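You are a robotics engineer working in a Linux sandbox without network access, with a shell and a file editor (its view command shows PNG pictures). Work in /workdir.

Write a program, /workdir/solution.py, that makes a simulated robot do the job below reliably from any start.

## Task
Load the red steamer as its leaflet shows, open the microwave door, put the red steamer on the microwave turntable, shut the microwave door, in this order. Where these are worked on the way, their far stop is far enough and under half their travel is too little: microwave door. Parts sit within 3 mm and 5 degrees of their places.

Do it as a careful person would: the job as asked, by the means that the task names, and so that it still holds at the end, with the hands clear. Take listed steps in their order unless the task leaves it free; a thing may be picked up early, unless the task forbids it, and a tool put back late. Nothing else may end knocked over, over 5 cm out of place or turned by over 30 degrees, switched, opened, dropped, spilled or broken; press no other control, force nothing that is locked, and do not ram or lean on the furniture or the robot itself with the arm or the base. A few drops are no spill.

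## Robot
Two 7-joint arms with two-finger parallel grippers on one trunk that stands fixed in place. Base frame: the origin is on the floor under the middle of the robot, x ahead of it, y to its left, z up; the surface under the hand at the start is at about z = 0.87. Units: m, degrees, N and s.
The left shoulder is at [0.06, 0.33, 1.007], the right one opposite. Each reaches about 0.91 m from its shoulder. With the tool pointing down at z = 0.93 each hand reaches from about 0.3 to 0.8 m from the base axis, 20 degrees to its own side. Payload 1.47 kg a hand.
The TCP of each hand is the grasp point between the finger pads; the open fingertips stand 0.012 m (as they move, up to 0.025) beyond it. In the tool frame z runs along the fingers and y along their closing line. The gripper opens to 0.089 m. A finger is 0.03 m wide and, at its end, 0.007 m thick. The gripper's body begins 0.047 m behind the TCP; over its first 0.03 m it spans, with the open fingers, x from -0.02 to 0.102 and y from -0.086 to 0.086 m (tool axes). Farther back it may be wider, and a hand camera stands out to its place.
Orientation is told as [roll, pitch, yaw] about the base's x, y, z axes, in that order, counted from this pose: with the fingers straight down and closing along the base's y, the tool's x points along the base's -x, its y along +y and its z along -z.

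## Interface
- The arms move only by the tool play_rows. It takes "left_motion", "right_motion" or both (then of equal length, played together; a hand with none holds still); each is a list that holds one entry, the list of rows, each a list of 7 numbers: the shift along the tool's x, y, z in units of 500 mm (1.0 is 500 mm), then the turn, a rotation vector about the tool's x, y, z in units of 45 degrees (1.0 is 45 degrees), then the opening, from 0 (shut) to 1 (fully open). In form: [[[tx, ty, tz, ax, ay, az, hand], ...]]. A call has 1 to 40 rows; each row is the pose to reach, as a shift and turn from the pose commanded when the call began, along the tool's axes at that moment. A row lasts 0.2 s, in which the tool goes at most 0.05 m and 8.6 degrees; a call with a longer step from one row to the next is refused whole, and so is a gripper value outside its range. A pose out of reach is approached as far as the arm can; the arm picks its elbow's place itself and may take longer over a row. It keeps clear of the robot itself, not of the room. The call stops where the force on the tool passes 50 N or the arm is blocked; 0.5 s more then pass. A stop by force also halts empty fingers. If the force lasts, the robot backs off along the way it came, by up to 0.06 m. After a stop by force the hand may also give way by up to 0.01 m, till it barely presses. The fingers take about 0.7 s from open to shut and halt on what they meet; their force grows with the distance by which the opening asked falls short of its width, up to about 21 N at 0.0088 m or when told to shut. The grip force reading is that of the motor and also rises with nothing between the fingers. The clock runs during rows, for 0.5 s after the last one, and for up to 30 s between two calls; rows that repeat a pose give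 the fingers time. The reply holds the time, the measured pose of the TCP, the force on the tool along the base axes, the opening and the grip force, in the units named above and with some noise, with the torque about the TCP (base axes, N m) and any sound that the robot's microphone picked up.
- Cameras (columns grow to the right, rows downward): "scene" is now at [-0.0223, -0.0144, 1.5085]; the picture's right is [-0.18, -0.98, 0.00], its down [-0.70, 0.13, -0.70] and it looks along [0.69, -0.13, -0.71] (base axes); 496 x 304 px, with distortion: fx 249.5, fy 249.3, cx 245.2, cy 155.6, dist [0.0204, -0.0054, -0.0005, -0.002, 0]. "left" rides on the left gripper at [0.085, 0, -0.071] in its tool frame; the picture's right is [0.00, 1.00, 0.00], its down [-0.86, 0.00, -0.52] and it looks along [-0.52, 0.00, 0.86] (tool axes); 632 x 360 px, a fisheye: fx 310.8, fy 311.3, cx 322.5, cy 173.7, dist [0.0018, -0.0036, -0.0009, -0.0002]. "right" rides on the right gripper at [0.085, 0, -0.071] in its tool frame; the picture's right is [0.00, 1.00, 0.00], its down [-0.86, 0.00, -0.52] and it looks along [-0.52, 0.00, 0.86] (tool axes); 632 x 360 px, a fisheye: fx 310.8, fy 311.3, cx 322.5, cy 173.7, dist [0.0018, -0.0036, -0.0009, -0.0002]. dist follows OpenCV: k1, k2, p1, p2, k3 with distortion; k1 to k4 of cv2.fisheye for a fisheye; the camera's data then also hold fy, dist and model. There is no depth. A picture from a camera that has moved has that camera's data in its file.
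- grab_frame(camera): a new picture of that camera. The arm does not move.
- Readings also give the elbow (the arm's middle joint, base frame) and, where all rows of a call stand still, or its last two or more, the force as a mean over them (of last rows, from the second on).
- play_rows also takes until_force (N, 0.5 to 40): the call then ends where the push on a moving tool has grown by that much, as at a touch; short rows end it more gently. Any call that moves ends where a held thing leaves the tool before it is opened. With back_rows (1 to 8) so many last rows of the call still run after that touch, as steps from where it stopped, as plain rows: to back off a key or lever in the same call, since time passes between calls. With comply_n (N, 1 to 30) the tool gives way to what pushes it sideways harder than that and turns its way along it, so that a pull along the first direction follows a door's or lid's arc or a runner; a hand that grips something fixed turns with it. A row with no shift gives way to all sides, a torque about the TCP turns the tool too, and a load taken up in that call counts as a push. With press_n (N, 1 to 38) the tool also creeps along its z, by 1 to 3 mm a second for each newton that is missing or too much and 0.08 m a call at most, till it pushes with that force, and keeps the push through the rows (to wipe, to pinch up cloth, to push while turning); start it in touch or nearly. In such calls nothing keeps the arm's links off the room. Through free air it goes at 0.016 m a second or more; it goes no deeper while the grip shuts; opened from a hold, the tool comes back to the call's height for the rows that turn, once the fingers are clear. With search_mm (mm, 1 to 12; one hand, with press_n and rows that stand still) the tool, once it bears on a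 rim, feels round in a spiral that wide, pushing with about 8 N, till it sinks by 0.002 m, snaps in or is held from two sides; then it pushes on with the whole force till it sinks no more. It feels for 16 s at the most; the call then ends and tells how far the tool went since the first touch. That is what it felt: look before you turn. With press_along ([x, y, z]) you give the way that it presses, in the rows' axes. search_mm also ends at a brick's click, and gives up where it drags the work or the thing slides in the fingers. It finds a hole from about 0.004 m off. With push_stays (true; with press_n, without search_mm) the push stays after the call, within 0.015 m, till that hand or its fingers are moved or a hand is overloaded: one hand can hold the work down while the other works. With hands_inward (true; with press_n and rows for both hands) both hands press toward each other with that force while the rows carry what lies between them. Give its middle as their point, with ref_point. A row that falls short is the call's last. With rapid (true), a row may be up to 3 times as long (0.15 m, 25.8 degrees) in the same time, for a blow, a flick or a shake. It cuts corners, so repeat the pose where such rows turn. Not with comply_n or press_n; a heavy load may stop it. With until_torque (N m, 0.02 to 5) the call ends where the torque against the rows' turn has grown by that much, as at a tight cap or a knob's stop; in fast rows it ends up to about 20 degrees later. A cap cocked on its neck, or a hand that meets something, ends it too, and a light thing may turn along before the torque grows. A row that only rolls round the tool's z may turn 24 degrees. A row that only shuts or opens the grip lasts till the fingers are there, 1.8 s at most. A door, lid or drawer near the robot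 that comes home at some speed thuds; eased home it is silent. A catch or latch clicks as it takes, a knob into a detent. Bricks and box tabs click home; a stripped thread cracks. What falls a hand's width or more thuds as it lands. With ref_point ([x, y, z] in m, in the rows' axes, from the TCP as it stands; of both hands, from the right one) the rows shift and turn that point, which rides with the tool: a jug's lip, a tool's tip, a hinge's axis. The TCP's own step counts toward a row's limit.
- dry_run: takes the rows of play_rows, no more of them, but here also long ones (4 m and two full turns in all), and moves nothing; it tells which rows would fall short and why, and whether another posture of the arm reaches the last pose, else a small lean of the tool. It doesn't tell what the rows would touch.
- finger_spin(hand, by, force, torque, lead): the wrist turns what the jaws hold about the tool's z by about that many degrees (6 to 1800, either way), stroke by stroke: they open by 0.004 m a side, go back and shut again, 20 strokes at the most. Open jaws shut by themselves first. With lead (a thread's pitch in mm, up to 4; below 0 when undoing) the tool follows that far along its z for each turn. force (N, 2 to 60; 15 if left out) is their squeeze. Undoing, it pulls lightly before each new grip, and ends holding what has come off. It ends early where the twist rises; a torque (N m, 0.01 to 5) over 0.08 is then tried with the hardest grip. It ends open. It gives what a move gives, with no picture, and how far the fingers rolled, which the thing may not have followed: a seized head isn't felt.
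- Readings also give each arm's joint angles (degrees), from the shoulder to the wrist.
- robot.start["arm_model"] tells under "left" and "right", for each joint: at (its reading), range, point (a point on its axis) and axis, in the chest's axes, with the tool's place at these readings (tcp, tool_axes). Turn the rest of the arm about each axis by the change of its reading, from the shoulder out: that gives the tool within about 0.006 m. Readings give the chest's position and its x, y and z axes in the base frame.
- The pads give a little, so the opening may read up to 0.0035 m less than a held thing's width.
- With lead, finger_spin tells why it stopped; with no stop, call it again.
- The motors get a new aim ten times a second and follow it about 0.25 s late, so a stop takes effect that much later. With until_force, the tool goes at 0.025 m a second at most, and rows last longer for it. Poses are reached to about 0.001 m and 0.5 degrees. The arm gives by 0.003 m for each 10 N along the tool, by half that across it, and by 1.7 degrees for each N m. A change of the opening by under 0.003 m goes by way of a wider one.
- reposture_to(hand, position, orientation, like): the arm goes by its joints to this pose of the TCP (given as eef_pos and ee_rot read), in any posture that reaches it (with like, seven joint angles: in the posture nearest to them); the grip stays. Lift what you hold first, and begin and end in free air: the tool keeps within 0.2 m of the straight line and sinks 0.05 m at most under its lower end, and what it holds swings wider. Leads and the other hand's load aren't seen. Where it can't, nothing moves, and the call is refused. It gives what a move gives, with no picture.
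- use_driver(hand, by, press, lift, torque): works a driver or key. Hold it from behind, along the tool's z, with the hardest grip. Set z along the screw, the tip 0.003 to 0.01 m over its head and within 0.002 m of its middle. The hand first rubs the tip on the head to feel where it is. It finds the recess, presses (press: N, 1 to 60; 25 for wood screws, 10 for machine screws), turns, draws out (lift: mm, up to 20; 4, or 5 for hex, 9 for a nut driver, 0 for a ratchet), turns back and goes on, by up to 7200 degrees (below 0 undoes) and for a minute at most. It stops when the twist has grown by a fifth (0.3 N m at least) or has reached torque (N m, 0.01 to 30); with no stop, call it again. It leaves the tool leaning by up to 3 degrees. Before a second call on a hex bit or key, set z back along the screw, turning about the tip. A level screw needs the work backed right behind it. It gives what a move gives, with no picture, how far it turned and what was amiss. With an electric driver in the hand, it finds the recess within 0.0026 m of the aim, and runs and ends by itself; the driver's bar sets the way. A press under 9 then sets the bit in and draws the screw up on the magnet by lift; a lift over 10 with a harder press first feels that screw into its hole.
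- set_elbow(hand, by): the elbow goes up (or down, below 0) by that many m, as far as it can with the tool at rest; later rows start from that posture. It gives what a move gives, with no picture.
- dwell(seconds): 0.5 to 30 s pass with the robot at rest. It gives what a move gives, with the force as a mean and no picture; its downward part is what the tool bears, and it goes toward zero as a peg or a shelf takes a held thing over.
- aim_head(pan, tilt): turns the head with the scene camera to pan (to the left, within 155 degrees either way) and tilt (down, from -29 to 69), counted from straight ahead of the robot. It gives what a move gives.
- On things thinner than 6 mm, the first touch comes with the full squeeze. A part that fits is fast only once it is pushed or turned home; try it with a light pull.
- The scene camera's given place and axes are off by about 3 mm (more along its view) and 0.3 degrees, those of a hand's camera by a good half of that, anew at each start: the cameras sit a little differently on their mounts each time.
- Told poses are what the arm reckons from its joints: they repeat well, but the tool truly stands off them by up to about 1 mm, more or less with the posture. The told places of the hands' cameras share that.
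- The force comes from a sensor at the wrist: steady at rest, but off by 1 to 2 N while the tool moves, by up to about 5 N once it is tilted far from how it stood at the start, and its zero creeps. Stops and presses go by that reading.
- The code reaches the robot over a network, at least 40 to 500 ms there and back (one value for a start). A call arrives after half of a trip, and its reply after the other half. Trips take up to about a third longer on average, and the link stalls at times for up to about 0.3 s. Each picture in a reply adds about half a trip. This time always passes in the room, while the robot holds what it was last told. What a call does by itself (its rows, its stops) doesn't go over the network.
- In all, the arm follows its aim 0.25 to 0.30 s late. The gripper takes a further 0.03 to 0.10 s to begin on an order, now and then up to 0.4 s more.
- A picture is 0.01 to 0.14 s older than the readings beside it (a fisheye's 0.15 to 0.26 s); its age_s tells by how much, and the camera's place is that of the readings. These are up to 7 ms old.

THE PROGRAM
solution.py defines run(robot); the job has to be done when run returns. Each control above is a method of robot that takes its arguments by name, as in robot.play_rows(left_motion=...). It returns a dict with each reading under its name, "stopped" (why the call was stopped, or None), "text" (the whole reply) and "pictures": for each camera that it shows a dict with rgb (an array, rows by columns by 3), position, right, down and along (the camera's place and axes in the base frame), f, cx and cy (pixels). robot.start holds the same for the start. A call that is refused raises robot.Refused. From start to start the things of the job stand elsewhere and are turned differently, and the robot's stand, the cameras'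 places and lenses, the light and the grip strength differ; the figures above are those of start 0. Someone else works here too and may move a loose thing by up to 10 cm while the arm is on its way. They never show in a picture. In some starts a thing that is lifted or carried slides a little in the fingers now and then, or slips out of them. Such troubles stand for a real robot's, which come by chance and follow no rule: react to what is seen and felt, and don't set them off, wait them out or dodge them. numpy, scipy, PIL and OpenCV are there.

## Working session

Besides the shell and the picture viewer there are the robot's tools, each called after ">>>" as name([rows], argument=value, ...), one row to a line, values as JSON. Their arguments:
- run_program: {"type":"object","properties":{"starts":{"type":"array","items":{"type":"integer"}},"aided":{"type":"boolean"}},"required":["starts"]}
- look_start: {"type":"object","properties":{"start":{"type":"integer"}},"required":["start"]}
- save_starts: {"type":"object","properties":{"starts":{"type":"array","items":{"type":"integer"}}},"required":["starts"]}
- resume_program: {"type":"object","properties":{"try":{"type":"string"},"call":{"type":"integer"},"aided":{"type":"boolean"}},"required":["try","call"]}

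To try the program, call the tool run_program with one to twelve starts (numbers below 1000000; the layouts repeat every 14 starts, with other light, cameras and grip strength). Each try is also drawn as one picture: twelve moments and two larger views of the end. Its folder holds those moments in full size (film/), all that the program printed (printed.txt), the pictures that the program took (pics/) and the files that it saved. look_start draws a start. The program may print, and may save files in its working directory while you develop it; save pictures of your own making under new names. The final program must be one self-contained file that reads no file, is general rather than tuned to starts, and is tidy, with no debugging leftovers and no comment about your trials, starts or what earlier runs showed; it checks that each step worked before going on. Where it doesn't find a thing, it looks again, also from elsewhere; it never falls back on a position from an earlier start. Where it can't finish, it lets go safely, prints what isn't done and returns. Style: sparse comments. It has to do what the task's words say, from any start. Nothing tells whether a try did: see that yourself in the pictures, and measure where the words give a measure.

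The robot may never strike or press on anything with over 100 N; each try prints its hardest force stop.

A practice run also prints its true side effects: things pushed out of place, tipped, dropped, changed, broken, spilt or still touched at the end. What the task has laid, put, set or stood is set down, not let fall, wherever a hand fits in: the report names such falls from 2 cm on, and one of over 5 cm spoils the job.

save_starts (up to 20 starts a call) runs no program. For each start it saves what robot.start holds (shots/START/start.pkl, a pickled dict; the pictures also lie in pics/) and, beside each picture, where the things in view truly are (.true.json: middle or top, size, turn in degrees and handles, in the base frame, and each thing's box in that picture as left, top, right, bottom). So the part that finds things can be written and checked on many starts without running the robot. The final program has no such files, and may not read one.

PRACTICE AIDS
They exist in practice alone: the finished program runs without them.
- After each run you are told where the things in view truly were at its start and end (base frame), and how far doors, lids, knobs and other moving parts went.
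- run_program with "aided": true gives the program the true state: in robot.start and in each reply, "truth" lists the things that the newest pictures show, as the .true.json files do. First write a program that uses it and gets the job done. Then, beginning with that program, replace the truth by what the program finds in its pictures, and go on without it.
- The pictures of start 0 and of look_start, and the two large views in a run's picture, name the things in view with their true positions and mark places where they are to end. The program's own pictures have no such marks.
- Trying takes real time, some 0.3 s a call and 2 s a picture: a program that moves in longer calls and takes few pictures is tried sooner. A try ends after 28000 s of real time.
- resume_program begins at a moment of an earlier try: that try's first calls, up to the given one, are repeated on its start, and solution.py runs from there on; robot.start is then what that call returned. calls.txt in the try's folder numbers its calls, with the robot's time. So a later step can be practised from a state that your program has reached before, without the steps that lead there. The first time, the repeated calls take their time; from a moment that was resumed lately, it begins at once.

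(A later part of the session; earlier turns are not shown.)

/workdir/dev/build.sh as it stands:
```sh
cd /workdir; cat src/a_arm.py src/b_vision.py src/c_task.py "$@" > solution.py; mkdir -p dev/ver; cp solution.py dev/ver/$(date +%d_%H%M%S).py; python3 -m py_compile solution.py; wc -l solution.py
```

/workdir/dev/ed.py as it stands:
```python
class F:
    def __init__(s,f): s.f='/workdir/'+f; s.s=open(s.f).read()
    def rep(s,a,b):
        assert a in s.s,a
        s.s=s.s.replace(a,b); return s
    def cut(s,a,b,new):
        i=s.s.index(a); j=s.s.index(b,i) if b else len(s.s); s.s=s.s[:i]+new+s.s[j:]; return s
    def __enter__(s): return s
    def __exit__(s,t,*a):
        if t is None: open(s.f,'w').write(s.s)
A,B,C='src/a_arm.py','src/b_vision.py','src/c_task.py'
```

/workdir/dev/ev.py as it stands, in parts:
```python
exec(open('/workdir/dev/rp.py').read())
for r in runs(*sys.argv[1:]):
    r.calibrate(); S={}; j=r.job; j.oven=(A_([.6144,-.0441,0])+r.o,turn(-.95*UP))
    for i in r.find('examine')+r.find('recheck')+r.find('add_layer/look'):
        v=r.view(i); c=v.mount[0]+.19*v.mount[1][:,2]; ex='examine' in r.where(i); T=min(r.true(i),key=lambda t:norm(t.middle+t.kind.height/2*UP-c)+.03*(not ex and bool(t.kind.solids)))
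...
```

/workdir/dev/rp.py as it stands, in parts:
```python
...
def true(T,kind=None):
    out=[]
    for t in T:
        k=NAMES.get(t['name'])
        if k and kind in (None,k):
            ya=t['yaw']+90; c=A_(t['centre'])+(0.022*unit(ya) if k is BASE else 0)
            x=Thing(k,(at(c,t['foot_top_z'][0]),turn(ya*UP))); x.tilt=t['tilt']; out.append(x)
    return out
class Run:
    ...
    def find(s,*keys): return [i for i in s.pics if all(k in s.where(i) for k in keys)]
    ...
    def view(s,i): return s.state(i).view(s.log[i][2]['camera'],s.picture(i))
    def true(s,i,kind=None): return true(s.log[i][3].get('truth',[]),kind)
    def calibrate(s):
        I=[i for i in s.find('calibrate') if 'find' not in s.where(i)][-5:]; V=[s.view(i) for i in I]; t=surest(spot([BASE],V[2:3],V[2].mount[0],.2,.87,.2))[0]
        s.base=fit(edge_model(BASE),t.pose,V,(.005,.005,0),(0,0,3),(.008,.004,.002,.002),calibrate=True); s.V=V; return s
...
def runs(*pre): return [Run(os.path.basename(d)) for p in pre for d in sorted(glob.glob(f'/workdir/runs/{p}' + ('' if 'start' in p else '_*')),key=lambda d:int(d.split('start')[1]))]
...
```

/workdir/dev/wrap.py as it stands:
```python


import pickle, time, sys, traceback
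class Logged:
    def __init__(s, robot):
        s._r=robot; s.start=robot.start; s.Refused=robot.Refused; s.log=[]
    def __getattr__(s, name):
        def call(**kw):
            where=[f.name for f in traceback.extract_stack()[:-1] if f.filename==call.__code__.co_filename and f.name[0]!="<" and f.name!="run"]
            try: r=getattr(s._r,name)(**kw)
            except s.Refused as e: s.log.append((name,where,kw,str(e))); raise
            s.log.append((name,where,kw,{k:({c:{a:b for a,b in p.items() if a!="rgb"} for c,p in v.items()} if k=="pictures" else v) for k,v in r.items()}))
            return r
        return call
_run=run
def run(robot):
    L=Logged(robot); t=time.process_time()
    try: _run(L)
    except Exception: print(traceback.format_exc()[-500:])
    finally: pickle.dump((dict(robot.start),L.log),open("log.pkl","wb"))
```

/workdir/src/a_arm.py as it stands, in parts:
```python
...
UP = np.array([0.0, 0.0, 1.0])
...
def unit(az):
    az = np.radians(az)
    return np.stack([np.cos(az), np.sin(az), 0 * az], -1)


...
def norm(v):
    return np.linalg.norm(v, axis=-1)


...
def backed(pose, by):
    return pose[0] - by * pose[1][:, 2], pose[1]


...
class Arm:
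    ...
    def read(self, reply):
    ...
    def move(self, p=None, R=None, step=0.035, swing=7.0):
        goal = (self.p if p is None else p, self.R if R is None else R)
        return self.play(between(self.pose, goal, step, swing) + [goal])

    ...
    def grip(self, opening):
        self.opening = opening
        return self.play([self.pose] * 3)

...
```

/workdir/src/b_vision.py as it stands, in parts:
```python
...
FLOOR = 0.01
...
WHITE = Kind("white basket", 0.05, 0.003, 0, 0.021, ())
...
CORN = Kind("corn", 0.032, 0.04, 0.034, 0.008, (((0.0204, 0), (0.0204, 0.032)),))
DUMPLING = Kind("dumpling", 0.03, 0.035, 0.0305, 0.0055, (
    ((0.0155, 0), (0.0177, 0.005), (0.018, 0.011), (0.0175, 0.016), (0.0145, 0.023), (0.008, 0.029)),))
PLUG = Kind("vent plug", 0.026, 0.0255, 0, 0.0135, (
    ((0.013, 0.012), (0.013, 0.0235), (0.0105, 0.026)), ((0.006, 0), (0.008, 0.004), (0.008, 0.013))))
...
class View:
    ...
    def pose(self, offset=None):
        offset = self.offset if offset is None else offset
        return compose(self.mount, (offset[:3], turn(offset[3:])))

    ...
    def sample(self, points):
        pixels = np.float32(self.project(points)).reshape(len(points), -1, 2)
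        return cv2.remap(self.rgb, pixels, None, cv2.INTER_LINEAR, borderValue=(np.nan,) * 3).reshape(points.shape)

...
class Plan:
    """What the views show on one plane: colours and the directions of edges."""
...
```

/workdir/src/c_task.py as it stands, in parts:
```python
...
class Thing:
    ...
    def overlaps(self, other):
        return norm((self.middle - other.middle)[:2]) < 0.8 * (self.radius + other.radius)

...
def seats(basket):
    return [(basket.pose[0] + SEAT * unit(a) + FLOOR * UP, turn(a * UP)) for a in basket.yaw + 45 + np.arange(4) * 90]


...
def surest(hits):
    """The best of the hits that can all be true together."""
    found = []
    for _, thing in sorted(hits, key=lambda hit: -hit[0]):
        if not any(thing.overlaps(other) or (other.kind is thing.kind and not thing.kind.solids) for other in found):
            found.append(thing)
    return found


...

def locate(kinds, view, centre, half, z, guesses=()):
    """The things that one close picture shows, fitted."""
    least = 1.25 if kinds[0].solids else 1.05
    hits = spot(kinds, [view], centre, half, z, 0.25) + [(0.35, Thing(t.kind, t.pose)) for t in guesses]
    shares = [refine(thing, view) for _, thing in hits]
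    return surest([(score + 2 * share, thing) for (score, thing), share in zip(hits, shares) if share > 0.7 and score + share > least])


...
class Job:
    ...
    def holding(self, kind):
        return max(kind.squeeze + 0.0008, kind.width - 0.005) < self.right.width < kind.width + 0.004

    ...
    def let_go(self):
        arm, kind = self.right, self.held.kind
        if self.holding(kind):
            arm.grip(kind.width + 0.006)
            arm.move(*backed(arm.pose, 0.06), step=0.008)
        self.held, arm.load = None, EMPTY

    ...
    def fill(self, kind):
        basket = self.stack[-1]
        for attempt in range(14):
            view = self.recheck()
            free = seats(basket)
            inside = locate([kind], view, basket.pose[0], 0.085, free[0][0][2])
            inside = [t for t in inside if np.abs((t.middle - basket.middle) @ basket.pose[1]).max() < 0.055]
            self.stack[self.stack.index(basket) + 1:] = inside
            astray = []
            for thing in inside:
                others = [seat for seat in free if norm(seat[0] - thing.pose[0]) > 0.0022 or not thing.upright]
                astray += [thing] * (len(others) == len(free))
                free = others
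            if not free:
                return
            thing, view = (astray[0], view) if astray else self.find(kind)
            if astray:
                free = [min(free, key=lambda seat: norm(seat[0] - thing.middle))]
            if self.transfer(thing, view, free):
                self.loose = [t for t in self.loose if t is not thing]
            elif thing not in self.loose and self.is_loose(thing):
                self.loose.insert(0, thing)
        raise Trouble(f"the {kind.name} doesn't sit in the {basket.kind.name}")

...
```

View /workdir/dev/v/a.png

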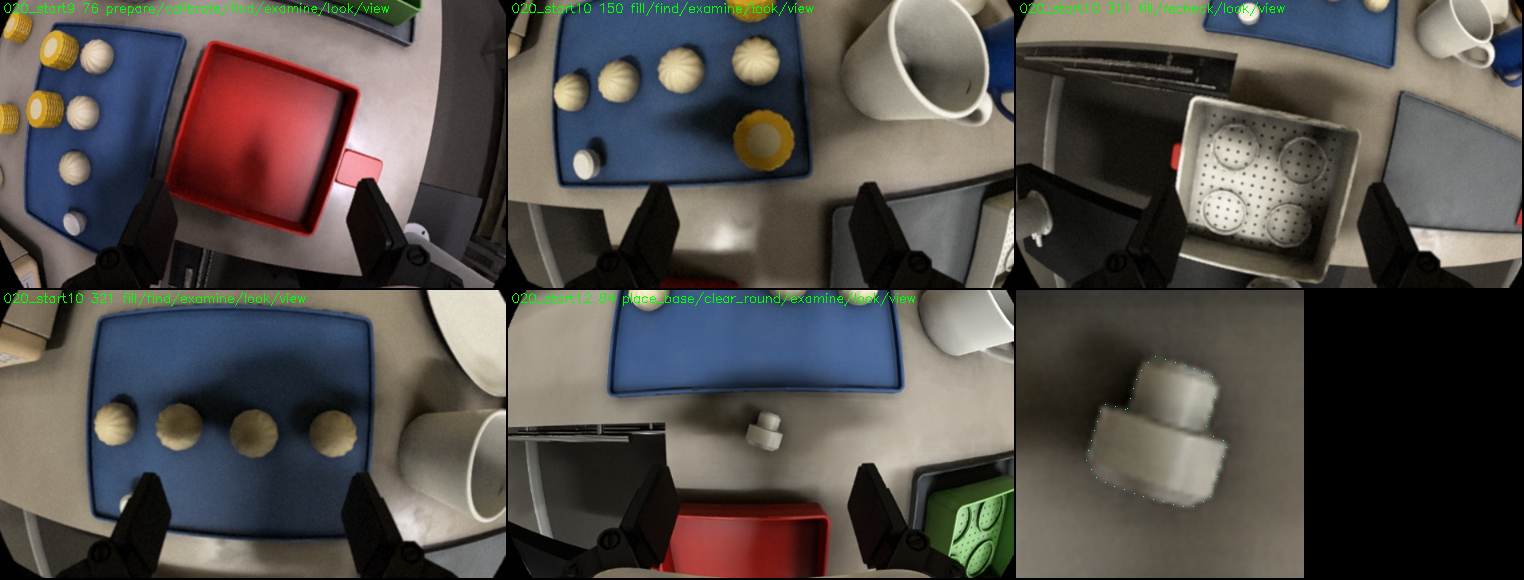

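```bash
cd /workdir && export OMP_NUM_THREADS=1 && cat > dev/t.py <<'E'
exec(open('/workdir/dev/ed.py').read())
with F(C) as f:
    f.rep('''    found = []
    for _, thing in sorted(hits, key=lambda hit: -hit[0]):
        if not any(''','''    found = []
    for _, thing in sorted(hits, key=lambda hit: -hit[0]):
        if thing.kind is PLUG and any(other.kind is CORN and thing.overlaps(other) for _, other in hits):
            continue  # the pale core of a cob
        if not any(''')
    f.rep('''def locate(''','''def warmth(view, centre, radius):
    r, _, b = np.nanmedian(view.sample(centre + radius * unit(np.arange(0, 360, 15))), 0)
    return (r - b) / (r + 1)


def locate(''')
    f.rep('''            self.stack[self.stack.index(basket) + 1:] = inside
''','''            bare = np.nanmedian([warmth(view, basket.pose[0] + FLOOR * UP + r * unit(basket.yaw + a), 0.004) for r in (0, 0.03) for a in range(0, 360, 90)])
            inside = [t for t in inside if kind is CORN or warmth(view, t.middle + 0.008 * UP, 0.008) > bare + 0.05]
            self.stack[self.stack.index(basket) + 1:] = inside
''')
    f.rep('''        if self.holding(kind):
            arm.grip(kind.width + 0.006)
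            arm.move(*backed(arm.pose, 0.06), step=0.008)
''','''        arm.grip(kind.width + 0.006)
        arm.move(*backed(arm.pose, 0.06), step=0.008)
''')
E
python3 dev/t.py; cat > dev/t.py <<'E'
exec(open('/workdir/dev/rp.py').read())
r=Run('020_start10').calibrate()
for i in r.find('recheck')+r.find('add_layer/look'):
    v=r.view(i)
    for b in r.true(i,WHITE):
        if b.pose[0][2]>.9:
            print(i,np.round([warmth(v, b.pose[0] + FLOOR * UP + rr * unit(b.yaw + a), 0.004) for rr,a in ((0,0),(.03,0),(.03,90),(.03,180),(.03,270))],2),np.round([warmth(v,s[0]+.023*UP,.008) for s in seats(b)],2))
E
python3 dev/t.py; python3 dev/ev.py 020_start3 020_start4
```

```text
282 [0.12 0.07 0.08 0.16 0.19] [0.06 0.15 0.29 0.16]
311 [0.09 0.07 0.09 0.12 0.15] [0.07 0.15 0.18 0.11]
314 [0.09 0.08 0.08 0.11 0.11] [0.07 0.11 0.14 0.09]
317 [0.18 0.18 0.17 0.14 0.14] [0.14 0.11 0.13 0.15]
341 [0.19 0.18 0.12 0.22 0.16] [0.07 0.18 0.22 0.26]
354 [0.19 0.18 0.11 0.21 0.17] [0.08 0.17 0.22 0.26]
367 [0.19 0.19 0.12 0.22 0.15] [0.08 0.14 0.23 0.26]
370 [0.09 0.1  0.09 0.11 0.1 ] [0.08 0.11 0.14 0.29]
373 [0.18 0.19 0.17 0.15 0.15] [0.14 0.11 0.12 0.34]
376 [0.08 0.07 0.05 0.17 0.07] [0.06 0.09 0.14 0.26]
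279 [0.18 0.18 0.12 0.22 0.17] [0.07 0.14 0.21 0.11]
020_start3 red [-0.2,0.1,0.1]±0.2 q0.97 gre [-0.2,0.1,0.4]±0.4 q0.97 cor [-0.1,0.4,-1.6]±0.4 q1.00 red* [0.3,0.5,0.3]±0.0 q1.00 gre* [0.4,-0.3,0.1]±0.0 q1.00 cor* [0.2,0.3,0.0]±0.0 q1.00
020_start4 red [-1.0,-0.4,-0.5]±0.2 q0.96 gre [-1.1,0.6,-0.1]±0.0 q0.98 cor [-1.2,0.1,0.0]±0.2 q1.00 gre* [-1.2,0.2,-0.2]±0.2 q0.99 cor* [-1.3,0.3,0.0]±0.3 q0.94
```

```bash
cd /workdir && export OMP_NUM_THREADS=1 && cat > dev/t.py <<'E'
exec(open('/workdir/dev/rp.py').read())
def speckle(view, centre):
    grey = np.log(Plan([view], centre, 0.013, centre[2], 0.0005).rgb.mean(-1) + 10)
    grey = cv2.GaussianBlur(grey,(0,0),1.2)
    dots = cv2.morphologyEx(grey, cv2.MORPH_BLACKHAT, np.ones((11, 1)))
    for k in (np.ones((1,11)),np.eye(8),np.eye(8)[::-1]): dots=np.minimum(dots,ndimage.black_tophat(grey,footprint=k))
    return np.percentile(dots[8:-8,8:-8],95)
for r in runs('020'):
    r.calibrate(); S={}
    for i in r.find('examine')+r.find('recheck')+r.find('survey')+r.find('add_layer/look'):
        v=r.view(i)
        for t in r.true(i):
            d=norm(t.middle-v.mount[0]); tag='far' if d>.27 else ''
            if d>.36 or not np.isfinite(v.sample(t.middle+np.array([[.02*unit(a) for a in range(0,360,60)]]))).all(): continue
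            if t.kind is DUMPLING: S.setdefault('d'+tag+('*' if t.pose[0][2]>.89 else ''),[]).append(speckle(v,t.middle))
            elif t.kind is WHITE:
                for s in seats(t):
                    if any(norm((d.middle-s[0])[:2])<.02 for d in r.true(i,DUMPLING)): continue
                    S.setdefault('seat'+tag+('*' if t.pose[0][2]>.89 else ''),[]).append(speckle(v,s[0]))
    print(r.name,*[f"{k} {len(a)} {np.percentile(a,[0,20,50,100]).round(3)};" for k,a in sorted(S.items())])
E
python3 dev/t.py
```

```text
020_start3 d 24 [0. 0. 0. 0.]; dfar 40 [0. 0. 0. 0.]; seatfar 36 [0.    0.305 0.348 0.409];
020_start4 d 4 [0. 0. 0. 0.]; dfar 19 [0. 0. 0. 0.]; seatfar 8 [0.025 0.156 0.168 0.217];
020_start9 dfar 44 [0.    0.    0.    0.003]; seatfar 24 [0.201 0.215 0.231 0.285];
020_start10 d 24 [0.    0.    0.    0.012]; d* 5 [0. 0. 0. 0.]; dfar 44 [0.    0.    0.    0.003]; dfar* 1 [0. 0. 0. 0.]; seat 4 [0.243 0.245 0.256 0.284]; seat* 31 [0.181 0.226 0.242 0.299]; seatfar 28 [0.    0.147 0.165 0.219]; seatfar* 7 [0.13  0.137 0.146 0.153];
020_start12 dfar 18 [0. 0. 0. 0.]; seatfar 8 [0.247 0.263 0.273 0.306];
020_start14 dfar 15 [0. 0. 0. 0.]; seatfar 8 [0.267 0.282 0.299 0.313];
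```

```bash
cd /workdir && export OMP_NUM_THREADS=1 && cat > dev/t.py <<'E'
exec(open('/workdir/dev/ed.py').read())
with F(C) as f:
    f.cut('def warmth(','def locate(','''def perforated(view, centre):
    """Whether the steam holes of a basket's floor show at a place."""
    grey = cv2.GaussianBlur(np.log(Plan([view], centre, 0.013, centre[2], 0.0005).rgb.mean(-1) + 10), (0, 0), 1.2)
    lines = np.ones((11, 1)), np.ones((1, 11)), np.eye(8), np.eye(8)[::-1]
    dots = np.min([ndimage.black_tophat(grey, footprint=line) for line in lines], 0)
    return np.percentile(dots[8:-8, 8:-8], 95) > 0.05


''')
    f.cut('            inside = [t for t in inside if np.abs(','            self.stack[self.stack.index(basket) + 1:]','''            inside = [t for t in inside if np.abs((t.middle - basket.middle) @ basket.pose[1]).max() < 0.055 and not perforated(view, t.middle)]
''')
    f.rep("< 0.055 and not perforated(view, t.middle)]","< 0.055]\n            inside = [t for t in inside if kind is CORN or not perforated(view, t.middle)]")
E
python3 dev/t.py; sh dev/build.sh dev/wrap.py
```

```text
1317 solution.py
```

>>> run_program(starts=[3,4,9,10,12,14,1,7], aided=true)

```text
start 3: the program ran to its end; ended at 746 s after 472 calls; force stops 0; side effects: none; picture: runs/021_start3/film.png
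truly, at the start (base frame, m): red steamer middle [0.298, -0.242, 0.885], turned -90.0 degrees; green steamer basket middle [0.314, -0.483, 0.899], turned -90.0 degrees; corn piece middle [0.611, -0.126, 0.89], turned -94.0 degrees; corn piece middle [0.607, -0.187, 0.89], turned -94.0 degrees; corn piece middle [0.543, -0.209, 0.89], turned -110.0 degrees; corn piece middle [0.702, -0.366, 0.886], turned -165.0 degrees; white steamer basket middle [0.315, -0.653, 0.899], turned -90.0 degrees; dumpling middle [0.551, -0.122, 0.889], turned -94.0 degrees; dumpling middle [0.726, -0.266, 0.885], turned -170.0 degrees; dumpling middle [0.701, -0.167, 0.885], turned 106.0 degrees; dumpling middle [0.601, -0.297, 0.889], turned -41.0 degrees; red steamer lid middle [0.316, -0.823, 0.888], turned -90.0 degrees; white vent plug middle [0.476, -0.112, 0.887], turned 168.0 degrees; microwave door middle [0.638, 0.254, 1.039], turned to 0.0 degrees (shut 0.0, open 100.0); microwave turntable top [0.792, 0.257, 0.948], turned -90.0 degrees; power level key middle [0.615, 0.02, 1.096], slid to -0.0 (shut 0.0, open 0.001)
truly, at the end (base frame, m): red steamer middle [0.298, -0.191, 0.885], turned -180.0 degrees; green steamer basket middle [0.299, -0.212, 0.919], turned -90.0 degrees; corn piece middle [0.266, -0.178, 0.92], turned -153.0 degrees; corn piece middle [0.332, -0.244, 0.92], turned -169.0 degrees; corn piece middle [0.267, -0.245, 0.92], turned -80.0 degrees; corn piece middle [0.332, -0.179, 0.92], turned -122.0 degrees; white steamer basket middle [0.299, -0.212, 0.963], turned 0.0 degrees; dumpling middle [0.551, -0.122, 0.889], turned -94.0 degrees; dumpling middle [0.728, -0.263, 0.885], turned -165.0 degrees; dumpling middle [0.332, -0.179, 0.963], turned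 137.0 degrees; dumpling middle [0.601, -0.297, 0.889], turned -41.0 degrees; red steamer lid middle [0.316, -0.823, 0.888], turned -90.0 degrees; white vent plug middle [0.476, -0.112, 0.887], turned 168.0 degrees; microwave door middle [0.638, 0.254, 1.039], turned to 0.0 degrees (shut 0.0, open 100.0); microwave turntable top [0.792, 0.257, 0.948], turned -90.0 degrees; lunch tray middle [0.55, -0.214, 0.876], turned -94.0 degrees
truly, parts that move: microwave door turns from 0 (shut) to 100 (open) degrees: 0 at the start, 0 to 0 on the way, 0 at the end; power level key slides from 0 (shut) to 1 (open) mm: -0 at the start, -0 to -0 on the way, -0 at the end; reheat key slides from 0 (shut) to 1 (open) mm: -0 at the start, -0 to -0 on the way, -0 at the end; hot drink key slides from 0 (shut) to 1 (open) mm: -0 at the start, -0 to -0 on the way, -0 at the end; one key slides from 0 (shut) to 1 (open) mm: -0 at the start, -0 to -0 on the way, -0 at the end; nine key slides from 0 (shut) to 1 (open) mm: -0 at the start, -0 to -0 on the way, -0 at the end; steam veg key slides from 0 (shut) to 1 (open) mm: -0 at the start, -0 to -0 on the way, -0 at the end; melt key slides from 0 (shut) to 1 (open) mm: -0 at the start, -0 to -0 on the way, -0 at the end
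Stopped: the dumpling doesn't sit in the white basket. Not done: put the dumplings in, put the lid on, push the vent plug in, open the door, put the steamer on the turntable, shut the door.

start 4: the program ran to its end; ended at 882 s after 591 calls; force stops 0; side effects: none; picture: runs/021_start4/film.png
truly, at the start (base frame, m): red steamer middle [0.297, -0.345, 0.885], turned -88.0 degrees; green steamer basket middle [0.299, -0.535, 0.899], turned -89.0 degrees; corn piece middle [0.724, -0.371, 0.886], turned -103.0 degrees; corn piece middle [0.613, -0.294, 0.89], turned -90.0 degrees; corn piece middle [0.738, -0.226, 0.886], turned 54.0 degrees; corn piece middle [0.493, -0.43, 0.89], turned 78.0 degrees; white steamer basket middle [0.302, -0.705, 0.899], turned -89.0 degrees; dumpling middle [0.553, -0.233, 0.889], turned -90.0 degrees; dumpling middle [0.553, -0.294, 0.889], turned -90.0 degrees; dumpling middle [0.737, -0.459, 0.885], turned 115.0 degrees; dumpling middle [0.553, -0.416, 0.889], turned -90.0 degrees; red steamer lid middle [0.304, -0.875, 0.888], turned -89.0 degrees; white vent plug middle [0.536, -0.341, 0.887], turned -90.0 degrees; microwave door middle [0.638, 0.154, 1.039], turned to 0.0 degrees (shut 0.0, open 100.0); power level key middle [0.615, -0.08, 1.096], slid to -0.0 (shut 0.0, open 0.001); one key middle [0.615, -0.066, 1.076], slid to -0.0 (shut 0.0, open 0.001)
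truly, at the end (base frame, m): red steamer middle [0.298, -0.293, 0.885], turned 180.0 degrees; green steamer basket middle [0.299, -0.314, 0.919], turned 0.0 degrees; corn piece middle [0.332, -0.347, 0.92], turned -147.0 degrees; corn piece middle [0.265, -0.347, 0.92], turned -40.0 degrees; corn piece middle [0.332, -0.28, 0.92], turned 83.0 degrees; corn piece middle [0.266, -0.28, 0.92], turned -27.0 degrees; white steamer basket middle [0.299, -0.315, 0.963], turned 0.0 degrees; dumpling middle [0.552, -0.232, 0.889], turned -89.0 degrees; dumpling middle [0.332, -0.282, 0.963], turned -90.0 degrees; dumpling middle [0.737, -0.459, 0.885], turned 115.0 degrees; dumpling middle [0.266, -0.348, 0.963], turned -90.0 degrees; red steamer lid middle [0.304, -0.875, 0.888], turned -89.0 degrees; white vent plug middle [0.536, -0.341, 0.887], turned -90.0 degrees; microwave door middle [0.638, 0.154, 1.039], turned to 0.0 degrees (shut 0.0, open 100.0); microwave turntable top [0.792, 0.157, 0.948], turned -90.0 degrees; lunch tray middle [0.558, -0.325, 0.876], turned -90.0 degrees
truly, parts that move: microwave door turns from 0 (shut) to 100 (open) degrees: 0 at the start, 0 to 0 on the way, 0 at the end; power level key slides from 0 (shut) to 1 (open) mm: -0 at the start, -0 to -0 on the way, -0 at the end; one key slides from 0 (shut) to 1 (open) mm: -0 at the start, -0 to -0 on the way, -0 at the end; reheat key slides from 0 (shut) to 1 (open) mm: -0 at the start, -0 to -0 on the way, -0 at the end; hot drink key slides from 0 (shut) to 1 (open) mm: -0 at the start, -0 to -0 on the way, -0 at the end; four key slides from 0 (shut) to 1 (open) mm: -0 at the start, -0 to -0 on the way, -0 at the end; eight key slides from 0 (shut) to 1 (open) mm: -0 at the start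, -0 to -0 on the way, -0 at the end; seven key slides from 0 (shut) to 1 (open) mm: -0 at the start, -0 to -0 on the way, -0 at the end
Stopped: the dumpling doesn't sit in the white basket. Not done: put the dumplings in, put the lid on, push the vent plug in, open the door, put the steamer on the turntable, shut the door.

start 9: the program ran to its end; ended at 814 s after 517 calls; force stops 0; side effects: none; picture: runs/021_start9/film.png
truly, at the start (base frame, m): red steamer middle [0.343, -0.473, 0.885], turned -93.0 degrees; green steamer basket middle [0.319, -0.698, 0.899], turned -90.0 degrees; corn piece middle [0.717, -0.414, 0.886], turned 164.0 degrees; corn piece middle [0.615, -0.447, 0.89], turned 141.0 degrees; corn piece middle [0.745, -0.545, 0.886], turned 56.0 degrees; corn piece middle [0.615, -0.517, 0.89], turned -90.0 degrees; white steamer basket middle [0.317, -0.868, 0.899], turned -90.0 degrees; dumpling middle [0.751, -0.318, 0.885], turned 41.0 degrees; dumpling middle [0.555, -0.394, 0.889], turned -90.0 degrees; dumpling middle [0.555, -0.455, 0.889], turned -90.0 degrees; dumpling middle [0.555, -0.516, 0.889], turned -90.0 degrees; red steamer lid middle [0.316, -1.038, 0.888], turned -90.0 degrees; white vent plug middle [0.546, -0.332, 0.887], turned -169.0 degrees; microwave door middle [0.638, 0.054, 1.039], turned to 0.0 degrees (shut 0.0, open 100.0); mug middle [0.53, -0.64, 0.917], turned -125.0 degrees; one key middle [0.615, -0.166, 1.076], slid to -0.0 (shut 0.0, open 0.001)
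truly, at the end (base frame, m): red steamer middle [0.297, -0.391, 0.885], turned -180.0 degrees; green steamer basket middle [0.297, -0.412, 0.919], turned 1.0 degrees; corn piece middle [0.329, -0.379, 0.92], turned -150.0 degrees; corn piece middle [0.264, -0.446, 0.92], turned 22.0 degrees; corn piece middle [0.331, -0.444, 0.92], turned 27.0 degrees; corn piece middle [0.263, -0.38, 0.92], turned -134.0 degrees; white steamer basket middle [0.298, -0.412, 0.963], turned 1.0 degrees; dumpling middle [0.331, -0.378, 0.963], turned -44.0 degrees; dumpling middle [0.331, -0.444, 0.963], turned -104.0 degrees; dumpling middle [0.264, -0.379, 0.963], turned -180.0 degrees; red steamer lid middle [0.298, -0.412, 0.996], turned -90.0 degrees; white vent plug middle [0.298, -0.412, 1.011], turned 176.0 degrees; microwave door middle [0.638, 0.054, 1.039], turned to 0.0 degrees (shut 0.0, open 100.0); microwave turntable top [0.792, 0.057, 0.948], turned -90.0 degrees; mug middle [0.53, -0.64, 0.917], turned -125.0 degrees; mug middle [0.545, -0.78, 0.917], turned 160.0 degrees
truly, parts that move: microwave door turns from 0 (shut) to 100 (open) degrees: 0 at the start, 0 to 0 on the way, 0 at the end; one key slides from 0 (shut) to 1 (open) mm: -0 at the start, -0 to -0 on the way, -0 at the end; hot drink key slides from 0 (shut) to 1 (open) mm: -0 at the start, -0 to -0 on the way, -0 at the end; reheat key slides from 0 (shut) to 1 (open) mm: -0 at the start, -0 to -0 on the way, -0 at the end; soup key slides from 0 (shut) to 1 (open) mm: -0 at the start, -0 to -0 on the way, -0 at the end; ready meal key slides from 0 (shut) to 1 (open) mm: -0 at the start, -0 to -0 on the way, -0 at the end; oats key slides from 0 (shut) to 1 (open) mm: -0 at the start, -0 to -0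 on the way, -0 at the end; power level key slides from 0 (shut) to 1 (open) mm: -0 at the start, -0 to -0 on the way, -0 at the end
Stopped: the left arm finds no way to [ 0.5  -0.08  1.03]. Not done: open the door, put the steamer on the turntable, shut the door.

start 10: the program ran to its end; ended at 928 s after 498 calls; force stops 0; side effects: none; picture: runs/021_start10/film.png
truly, at the start (base frame, m): red steamer middle [0.355, -0.295, 0.885], turned -3.0 degrees; green steamer basket middle [0.391, -0.502, 0.899], turned -92.0 degrees; corn piece middle [0.559, -0.124, 0.886], turned 126.0 degrees; corn piece middle [0.767, -0.254, 0.886], turned -126.0 degrees; corn piece middle [0.544, -0.368, 0.89], turned 156.0 degrees; corn piece middle [0.665, -0.367, 0.89], turned -90.0 degrees; white steamer basket middle [0.386, -0.672, 0.899], turned -92.0 degrees; dumpling middle [0.605, -0.184, 0.889], turned -90.0 degrees; dumpling middle [0.605, -0.245, 0.889], turned -90.0 degrees; dumpling middle [0.605, -0.306, 0.889], turned -90.0 degrees; dumpling middle [0.605, -0.367, 0.889], turned -90.0 degrees; red steamer lid middle [0.381, -0.842, 0.888], turned -92.0 degrees; white vent plug middle [0.535, -0.206, 0.887], turned -29.0 degrees; microwave door middle [0.688, 0.204, 1.039], turned to 0.0 degrees (shut 0.0, open 100.0); power level key middle [0.665, -0.03, 1.096], slid to -0.0 (shut 0.0, open 0.001); one key middle [0.665, -0.016, 1.076], slid to -0.0 (shut 0.0, open 0.001)
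truly, at the end (base frame, m): red steamer middle [0.819, 0.204, 0.963], turned -78.0 degrees; green steamer basket middle [0.841, 0.208, 0.997], turned 12.0 degrees; white steamer basket middle [0.84, 0.207, 1.041], turned 102.0 degrees; microwave door middle [0.679, 0.204, 1.039], turned to 2.5 degrees (shut 0.0, open 100.0); long steamer tray middle [0.386, -0.672, 0.876], turned -92.0 degrees; mug middle [0.595, -0.63, 0.917], turned 160.0 degrees; mug middle [0.58, -0.49, 0.917], turned -125.0 degrees
truly, parts that move: microwave door turns from 0 (shut) to 100 (open) degrees: 0 at the start, 0 to 98.8 on the way, 2.5 at the end; power level key slides from 0 (shut) to 1 (open) mm: -0 at the start, -0 to -0 on the way, -0 at the end; one key slides from 0 (shut) to 1 (open) mm: -0 at the start, -0 to -0 on the way, -0 at the end; reheat key slides from 0 (shut) to 1 (open) mm: -0 at the start, -0 to -0 on the way, -0 at the end; hot drink key slides from 0 (shut) to 1 (open) mm: -0 at the start, -0 to -0 on the way, -0 at the end; four key slides from 0 (shut) to 1 (open) mm: -0 at the start, -0 to -0 on the way, -0 at the end; eight key slides from 0 (shut) to 1 (open) mm: -0 at the start, -0 to -0 on the way, -0 at the end; seven key slides from 0 (shut) to 1 (open) mm: -0 at the start, -0 to -0 on the way, -0 at the end
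Stopped: the door isn't shut. Not done: shut the door.

start 12: the program ran to its end; ended at 852 s after 552 calls; force stops 0; side effects: none; picture: runs/021_start12/film.png
truly, at the start (base frame, m): red steamer middle [0.314, -0.352, 0.885], turned -99.0 degrees; green steamer basket middle [0.302, -0.559, 0.899], turned -88.0 degrees; corn piece middle [0.707, -0.322, 0.886], turned -38.0 degrees; corn piece middle [0.615, -0.295, 0.89], turned -90.0 degrees; corn piece middle [0.615, -0.356, 0.89], turned -90.0 degrees; corn piece middle [0.615, -0.417, 0.89], turned -90.0 degrees; white steamer basket middle [0.308, -0.729, 0.899], turned -88.0 degrees; dumpling middle [0.555, -0.234, 0.889], turned -90.0 degrees; dumpling middle [0.722, -0.428, 0.885], turned 91.0 degrees; dumpling middle [0.555, -0.356, 0.889], turned -90.0 degrees; dumpling middle [0.555, -0.417, 0.889], turned -90.0 degrees; red steamer lid middle [0.315, -0.899, 0.888], turned -88.0 degrees; white vent plug middle [0.43, -0.336, 0.883], turned 72.0 degrees; microwave door middle [0.638, 0.154, 1.039], turned to 0.0 degrees (shut 0.0, open 100.0); power level key middle [0.615, -0.08, 1.096], slid to -0.0 (shut 0.0, open 0.001); one key middle [0.615, -0.066, 1.076], slid to -0.0 (shut 0.0, open 0.001)
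truly, at the end (base frame, m): red steamer middle [0.296, -0.294, 0.885], turned -180.0 degrees; green steamer basket middle [0.296, -0.315, 0.919], turned 0.0 degrees; corn piece middle [0.329, -0.347, 0.92], turned -83.0 degrees; corn piece middle [0.329, -0.282, 0.92], turned -15.0 degrees; corn piece middle [0.264, -0.348, 0.92], turned -75.0 degrees; corn piece middle [0.263, -0.282, 0.92], turned -135.0 degrees; white steamer basket middle [0.296, -0.314, 0.963], turned 0.0 degrees; dumpling middle [0.555, -0.234, 0.889], turned -90.0 degrees; dumpling middle [0.722, -0.428, 0.885], turned 91.0 degrees; dumpling middle [0.555, -0.356, 0.889], turned -90.0 degrees; dumpling middle [0.557, -0.419, 0.889], turned -90.0 degrees; red steamer lid middle [0.315, -0.899, 0.888], turned -88.0 degrees; white vent plug middle [0.43, -0.336, 0.883], turned 72.0 degrees; microwave door middle [0.638, 0.154, 1.039], turned to 0.0 degrees (shut 0.0, open 100.0); microwave turntable top [0.792, 0.157, 0.948], turned -90.0 degrees; mug middle [0.53, -0.54, 0.917], turned -125.0 degrees
truly, parts that move: microwave door turns from 0 (shut) to 100 (open) degrees: 0 at the start, 0 to 0 on the way, 0 at the end; power level key slides from 0 (shut) to 1 (open) mm: -0 at the start, -0 to -0 on the way, -0 at the end; one key slides from 0 (shut) to 1 (open) mm: -0 at the start, -0 to -0 on the way, -0 at the end; reheat key slides from 0 (shut) to 1 (open) mm: -0 at the start, -0 to -0 on the way, -0 at the end; hot drink key slides from 0 (shut) to 1 (open) mm: -0 at the start, -0 to -0 on the way, -0 at the end; four key slides from 0 (shut) to 1 (open) mm: -0 at the start, -0 to -0 on the way, -0 at the end; eight key slides from 0 (shut) to 1 (open) mm: -0 at the start, -0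 to -0 on the way, -0 at the end; seven key slides from 0 (shut) to 1 (open) mm: -0 at the start, -0 to -0 on the way, -0 at the end
Stopped: the dumpling doesn't sit in the white basket. Not done: put the dumplings in, put the lid on, push the vent plug in, open the door, put the steamer on the turntable, shut the door.

start 14: the program ran to its end; ended at 775 s after 485 calls; force stops 0; side effects: none; picture: runs/021_start14/film.png
truly, at the start (base frame, m): red steamer middle [0.321, -0.358, 0.885], turned 101.0 degrees; green steamer basket middle [0.296, -0.562, 0.899], turned -87.0 degrees; corn piece middle [0.527, -0.173, 0.886], turned 15.0 degrees; corn piece middle [0.74, -0.422, 0.886], turned 59.0 degrees; corn piece middle [0.615, -0.356, 0.89], turned -90.0 degrees; corn piece middle [0.593, -0.422, 0.89], turned 123.0 degrees; white steamer basket middle [0.313, -0.725, 0.899], turned -180.0 degrees; dumpling middle [0.623, -0.231, 0.889], turned 147.0 degrees; dumpling middle [0.514, -0.25, 0.889], turned -25.0 degrees; dumpling middle [0.555, -0.356, 0.889], turned -90.0 degrees; dumpling middle [0.527, -0.414, 0.889], turned -109.0 degrees; red steamer lid middle [0.314, -0.902, 0.888], turned -87.0 degrees; white vent plug middle [0.501, -0.311, 0.887], turned 140.0 degrees; microwave door middle [0.638, 0.154, 1.039], turned to 0.0 degrees (shut 0.0, open 100.0); microwave turntable top [0.792, 0.157, 0.948], turned -90.0 degrees; power level key middle [0.615, -0.08, 1.096], slid to -0.0 (shut 0.0, open 0.001)
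truly, at the end (base frame, m): red steamer middle [0.297, -0.291, 0.885], turned 180.0 degrees; green steamer basket middle [0.298, -0.312, 0.919], turned 0.0 degrees; corn piece middle [0.33, -0.279, 0.92], turned 74.0 degrees; corn piece middle [0.265, -0.345, 0.92], turned -61.0 degrees; corn piece middle [0.265, -0.278, 0.92], turned -135.0 degrees; corn piece middle [0.332, -0.345, 0.92], turned 48.0 degrees; white steamer basket middle [0.299, -0.311, 0.963], turned -90.0 degrees; dumpling middle [0.331, -0.343, 0.963], turned 86.0 degrees; dumpling middle [0.266, -0.277, 0.963], turned -86.0 degrees; dumpling middle [0.332, -0.279, 0.963], turned -45.0 degrees; dumpling middle [0.264, -0.344, 0.963], turned -111.0 degrees; red steamer lid middle [0.299, -0.31, 0.996], turned 0.0 degrees; white vent plug middle [0.299, -0.31, 1.011], turned 140.0 degrees; microwave door middle [0.638, 0.154, 1.039], turned to 0.0 degrees (shut 0.0, open 100.0); microwave turntable top [0.792, 0.157, 0.948], turned -90.0 degrees; long steamer tray middle [0.305, -0.732, 0.876], turned -87.0 degrees
truly, parts that move: microwave door turns from 0 (shut) to 100 (open) degrees: 0 at the start, 0 to 0 on the way, 0 at the end; power level key slides from 0 (shut) to 1 (open) mm: -0 at the start, -0 to -0 on the way, -0 at the end; reheat key slides from 0 (shut) to 1 (open) mm: -0 at the start, -0 to -0 on the way, -0 at the end; hot drink key slides from 0 (shut) to 1 (open) mm: -0 at the start, -0 to -0 on the way, -0 at the end; one key slides from 0 (shut) to 1 (open) mm: -0 at the start, -0 to -0 on the way, -0 at the end; eight key slides from 0 (shut) to 1 (open) mm: -0 at the start, -0 to -0 on the way, -0 at the end; oats key slides from 0 (shut) to 1 (open) mm: -0 at the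 start, -0 to -0 on the way, -0 at the end; steam veg key slides from 0 (shut) to 1 (open) mm: -0 at the start, -0 to -0 on the way, -0 at the end
Stopped: the left arm finds no way to [0.5  0.02 1.03]. Not done: open the door, put the steamer on the turntable, shut the door.

start 1: the program ran to its end; ended at 833 s after 457 calls; force stops 0; side effects: steamer dumpling1 broken; picture: runs/021_start1/film.png
truly, at the start (base frame, m): red steamer middle [0.343, -0.339, 0.885], turned -88.0 degrees; green steamer basket middle [0.347, -0.526, 0.899], turned -92.0 degrees; corn piece middle [0.489, -0.245, 0.89], turned 23.0 degrees; corn piece middle [0.625, -0.258, 0.89], turned -32.0 degrees; corn piece middle [0.624, -0.381, 0.89], turned -40.0 degrees; corn piece middle [0.668, -0.476, 0.886], turned -90.0 degrees; white steamer basket middle [0.342, -0.696, 0.899], turned -92.0 degrees; dumpling middle [0.555, -0.234, 0.889], turned -90.0 degrees; dumpling middle [0.555, -0.295, 0.889], turned -90.0 degrees; dumpling middle [0.734, -0.308, 0.885], turned -170.0 degrees; dumpling middle [0.555, -0.417, 0.889], turned -90.0 degrees; red steamer lid middle [0.337, -0.866, 0.888], turned -92.0 degrees; white vent plug middle [0.485, -0.314, 0.887], turned 17.0 degrees; microwave door middle [0.638, 0.154, 1.039], turned to 0.0 degrees (shut 0.0, open 100.0); one key middle [0.615, -0.066, 1.076], slid to -0.0 (shut 0.0, open 0.001); power level key middle [0.615, -0.08, 1.096], slid to -0.0 (shut 0.0, open 0.001)
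truly, at the end (base frame, m): red steamer middle [0.297, -0.291, 0.885], turned -180.0 degrees; green steamer basket middle [0.297, -0.313, 0.919], turned -90.0 degrees; corn piece middle [0.265, -0.28, 0.92], turned -35.0 degrees; corn piece middle [0.331, -0.347, 0.92], turned -77.0 degrees; corn piece middle [0.264, -0.347, 0.92], turned 6.0 degrees; corn piece middle [0.33, -0.281, 0.92], turned 15.0 degrees; white steamer basket middle [0.298, -0.314, 0.963], turned 0.0 degrees; dumpling middle [0.265, -0.348, 0.963], turned -59.0 degrees; dumpling middle [0.555, -0.3, 0.889], turned -90.0 degrees; dumpling middle [0.734, -0.308, 0.885], turned -170.0 degrees; dumpling middle [0.555, -0.417, 0.889], turned -90.0 degrees; red steamer lid middle [0.337, -0.866, 0.888], turned -92.0 degrees; white vent plug middle [0.485, -0.314, 0.887], turned 17.0 degrees; microwave door middle [0.638, 0.154, 1.039], turned to 0.0 degrees (shut 0.0, open 100.0); lunch tray middle [0.56, -0.325, 0.876], turned -90.0 degrees; steam veg key middle [0.614, -0.117, 0.954], slid to -0.0 (shut 0.0, open 0.001)
truly, parts that move: microwave door turns from 0 (shut) to 100 (open) degrees: 0 at the start, 0 to 0 on the way, 0 at the end; one key slides from 0 (shut) to 1 (open) mm: -0 at the start, -0 to -0 on the way, -0 at the end; power level key slides from 0 (shut) to 1 (open) mm: -0 at the start, -0 to -0 on the way, -0 at the end; reheat key slides from 0 (shut) to 1 (open) mm: -0 at the start, -0 to -0 on the way, -0 at the end; hot drink key slides from 0 (shut) to 1 (open) mm: -0 at the start, -0 to -0 on the way, -0 at the end; four key slides from 0 (shut) to 1 (open) mm: -0 at the start, -0 to -0 on the way, -0 at the end; eight key slides from 0 (shut) to 1 (open) mm: -0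 at the start, -0 to -0 on the way, -0 at the end; seven key slides from 0 (shut) to 1 (open) mm: -0 at the start, -0 to -0 on the way, -0 at the end
Stopped: the dumpling doesn't sit in the white basket. Not done: put the dumplings in, put the lid on, push the vent plug in, open the door, put the steamer on the turntable, shut the door.

start 7: the program ran to its end; ended at 745 s after 481 calls; force stops 0; side effects: none; picture: runs/021_start7/film.png
truly, at the start (base frame, m): red steamer middle [0.355, -0.241, 0.885], turned -91.0 degrees; green steamer basket middle [0.363, -0.424, 0.899], turned -89.0 degrees; corn piece middle [0.732, -0.201, 0.886], turned 77.0 degrees; corn piece middle [0.681, -0.125, 0.89], turned -165.0 degrees; corn piece middle [0.792, -0.087, 0.886], turned -46.0 degrees; corn piece middle [0.742, -0.329, 0.886], turned -175.0 degrees; white steamer basket middle [0.367, -0.594, 0.899], turned -89.0 degrees; dumpling middle [0.56, -0.103, 0.889], turned 66.0 degrees; dumpling middle [0.751, -0.269, 0.885], turned 106.0 degrees; dumpling middle [0.571, -0.192, 0.889], turned 50.0 degrees; dumpling middle [0.605, -0.266, 0.889], turned -90.0 degrees; red steamer lid middle [0.371, -0.764, 0.888], turned -89.0 degrees; white vent plug middle [0.5, -0.266, 0.883], turned 63.0 degrees; microwave door middle [0.688, 0.304, 1.039], turned to 0.0 degrees (shut 0.0, open 100.0); microwave turntable top [0.842, 0.307, 0.948], turned -90.0 degrees; reheat key middle [0.664, 0.033, 1.094], slid to -0.0 (shut 0.0, open 0.001)
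truly, at the end (base frame, m): red steamer middle [0.346, -0.141, 0.885], turned 180.0 degrees; green steamer basket middle [0.347, -0.163, 0.919], turned -90.0 degrees; corn piece middle [0.313, -0.196, 0.92], turned -135.0 degrees; corn piece middle [0.314, -0.13, 0.92], turned 74.0 degrees; corn piece middle [0.38, -0.131, 0.92], turned -56.0 degrees; white steamer basket middle [0.347, -0.162, 0.963], turned -1.0 degrees; dumpling middle [0.38, -0.13, 0.963], turned 79.0 degrees; dumpling middle [0.753, -0.268, 0.885], turned 108.0 degrees; dumpling middle [0.314, -0.196, 0.963], turned 78.0 degrees; dumpling middle [0.314, -0.129, 0.963], turned 179.0 degrees; red steamer lid middle [0.371, -0.764, 0.888], turned -89.0 degrees; white vent plug middle [0.5, -0.266, 0.883], turned 63.0 degrees; microwave door middle [0.688, 0.304, 1.039], turned to 0.0 degrees (shut 0.0, open 100.0); microwave turntable top [0.842, 0.307, 0.948], turned -90.0 degrees; lunch tray middle [0.61, -0.175, 0.876], turned -90.0 degrees; mug middle [0.58, -0.39, 0.917], turned -125.0 degrees
truly, parts that move: microwave door turns from 0 (shut) to 100 (open) degrees: 0 at the start, 0 to 0 on the way, 0 at the end; reheat key slides from 0 (shut) to 1 (open) mm: -0 at the start, -0 to -0 on the way, -0 at the end; hot drink key slides from 0 (shut) to 1 (open) mm: -0 at the start, -0 to -0 on the way, -0 at the end; one key slides from 0 (shut) to 1 (open) mm: -0 at the start, -0 to -0 on the way, -0 at the end; power level key slides from 0 (shut) to 1 (open) mm: -0 at the start, -0 to -0 on the way, -0 at the end; nine key slides from 0 (shut) to 1 (open) mm: -0 at the start, -0 to -0 on the way, -0 at the end; oats key slides from 0 (shut) to 1 (open) mm: -0 at the start, -0 to -0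 on the way, -0 at the end; steam veg key slides from 0 (shut) to 1 (open) mm: -0 at the start, -0 to -0 on the way, -0 at the end
Stopped: the dumpling doesn't sit in the white basket. Not done: put the dumplings in, put the lid on, push the vent plug in, open the door, put the steamer on the turntable, shut the door.
```

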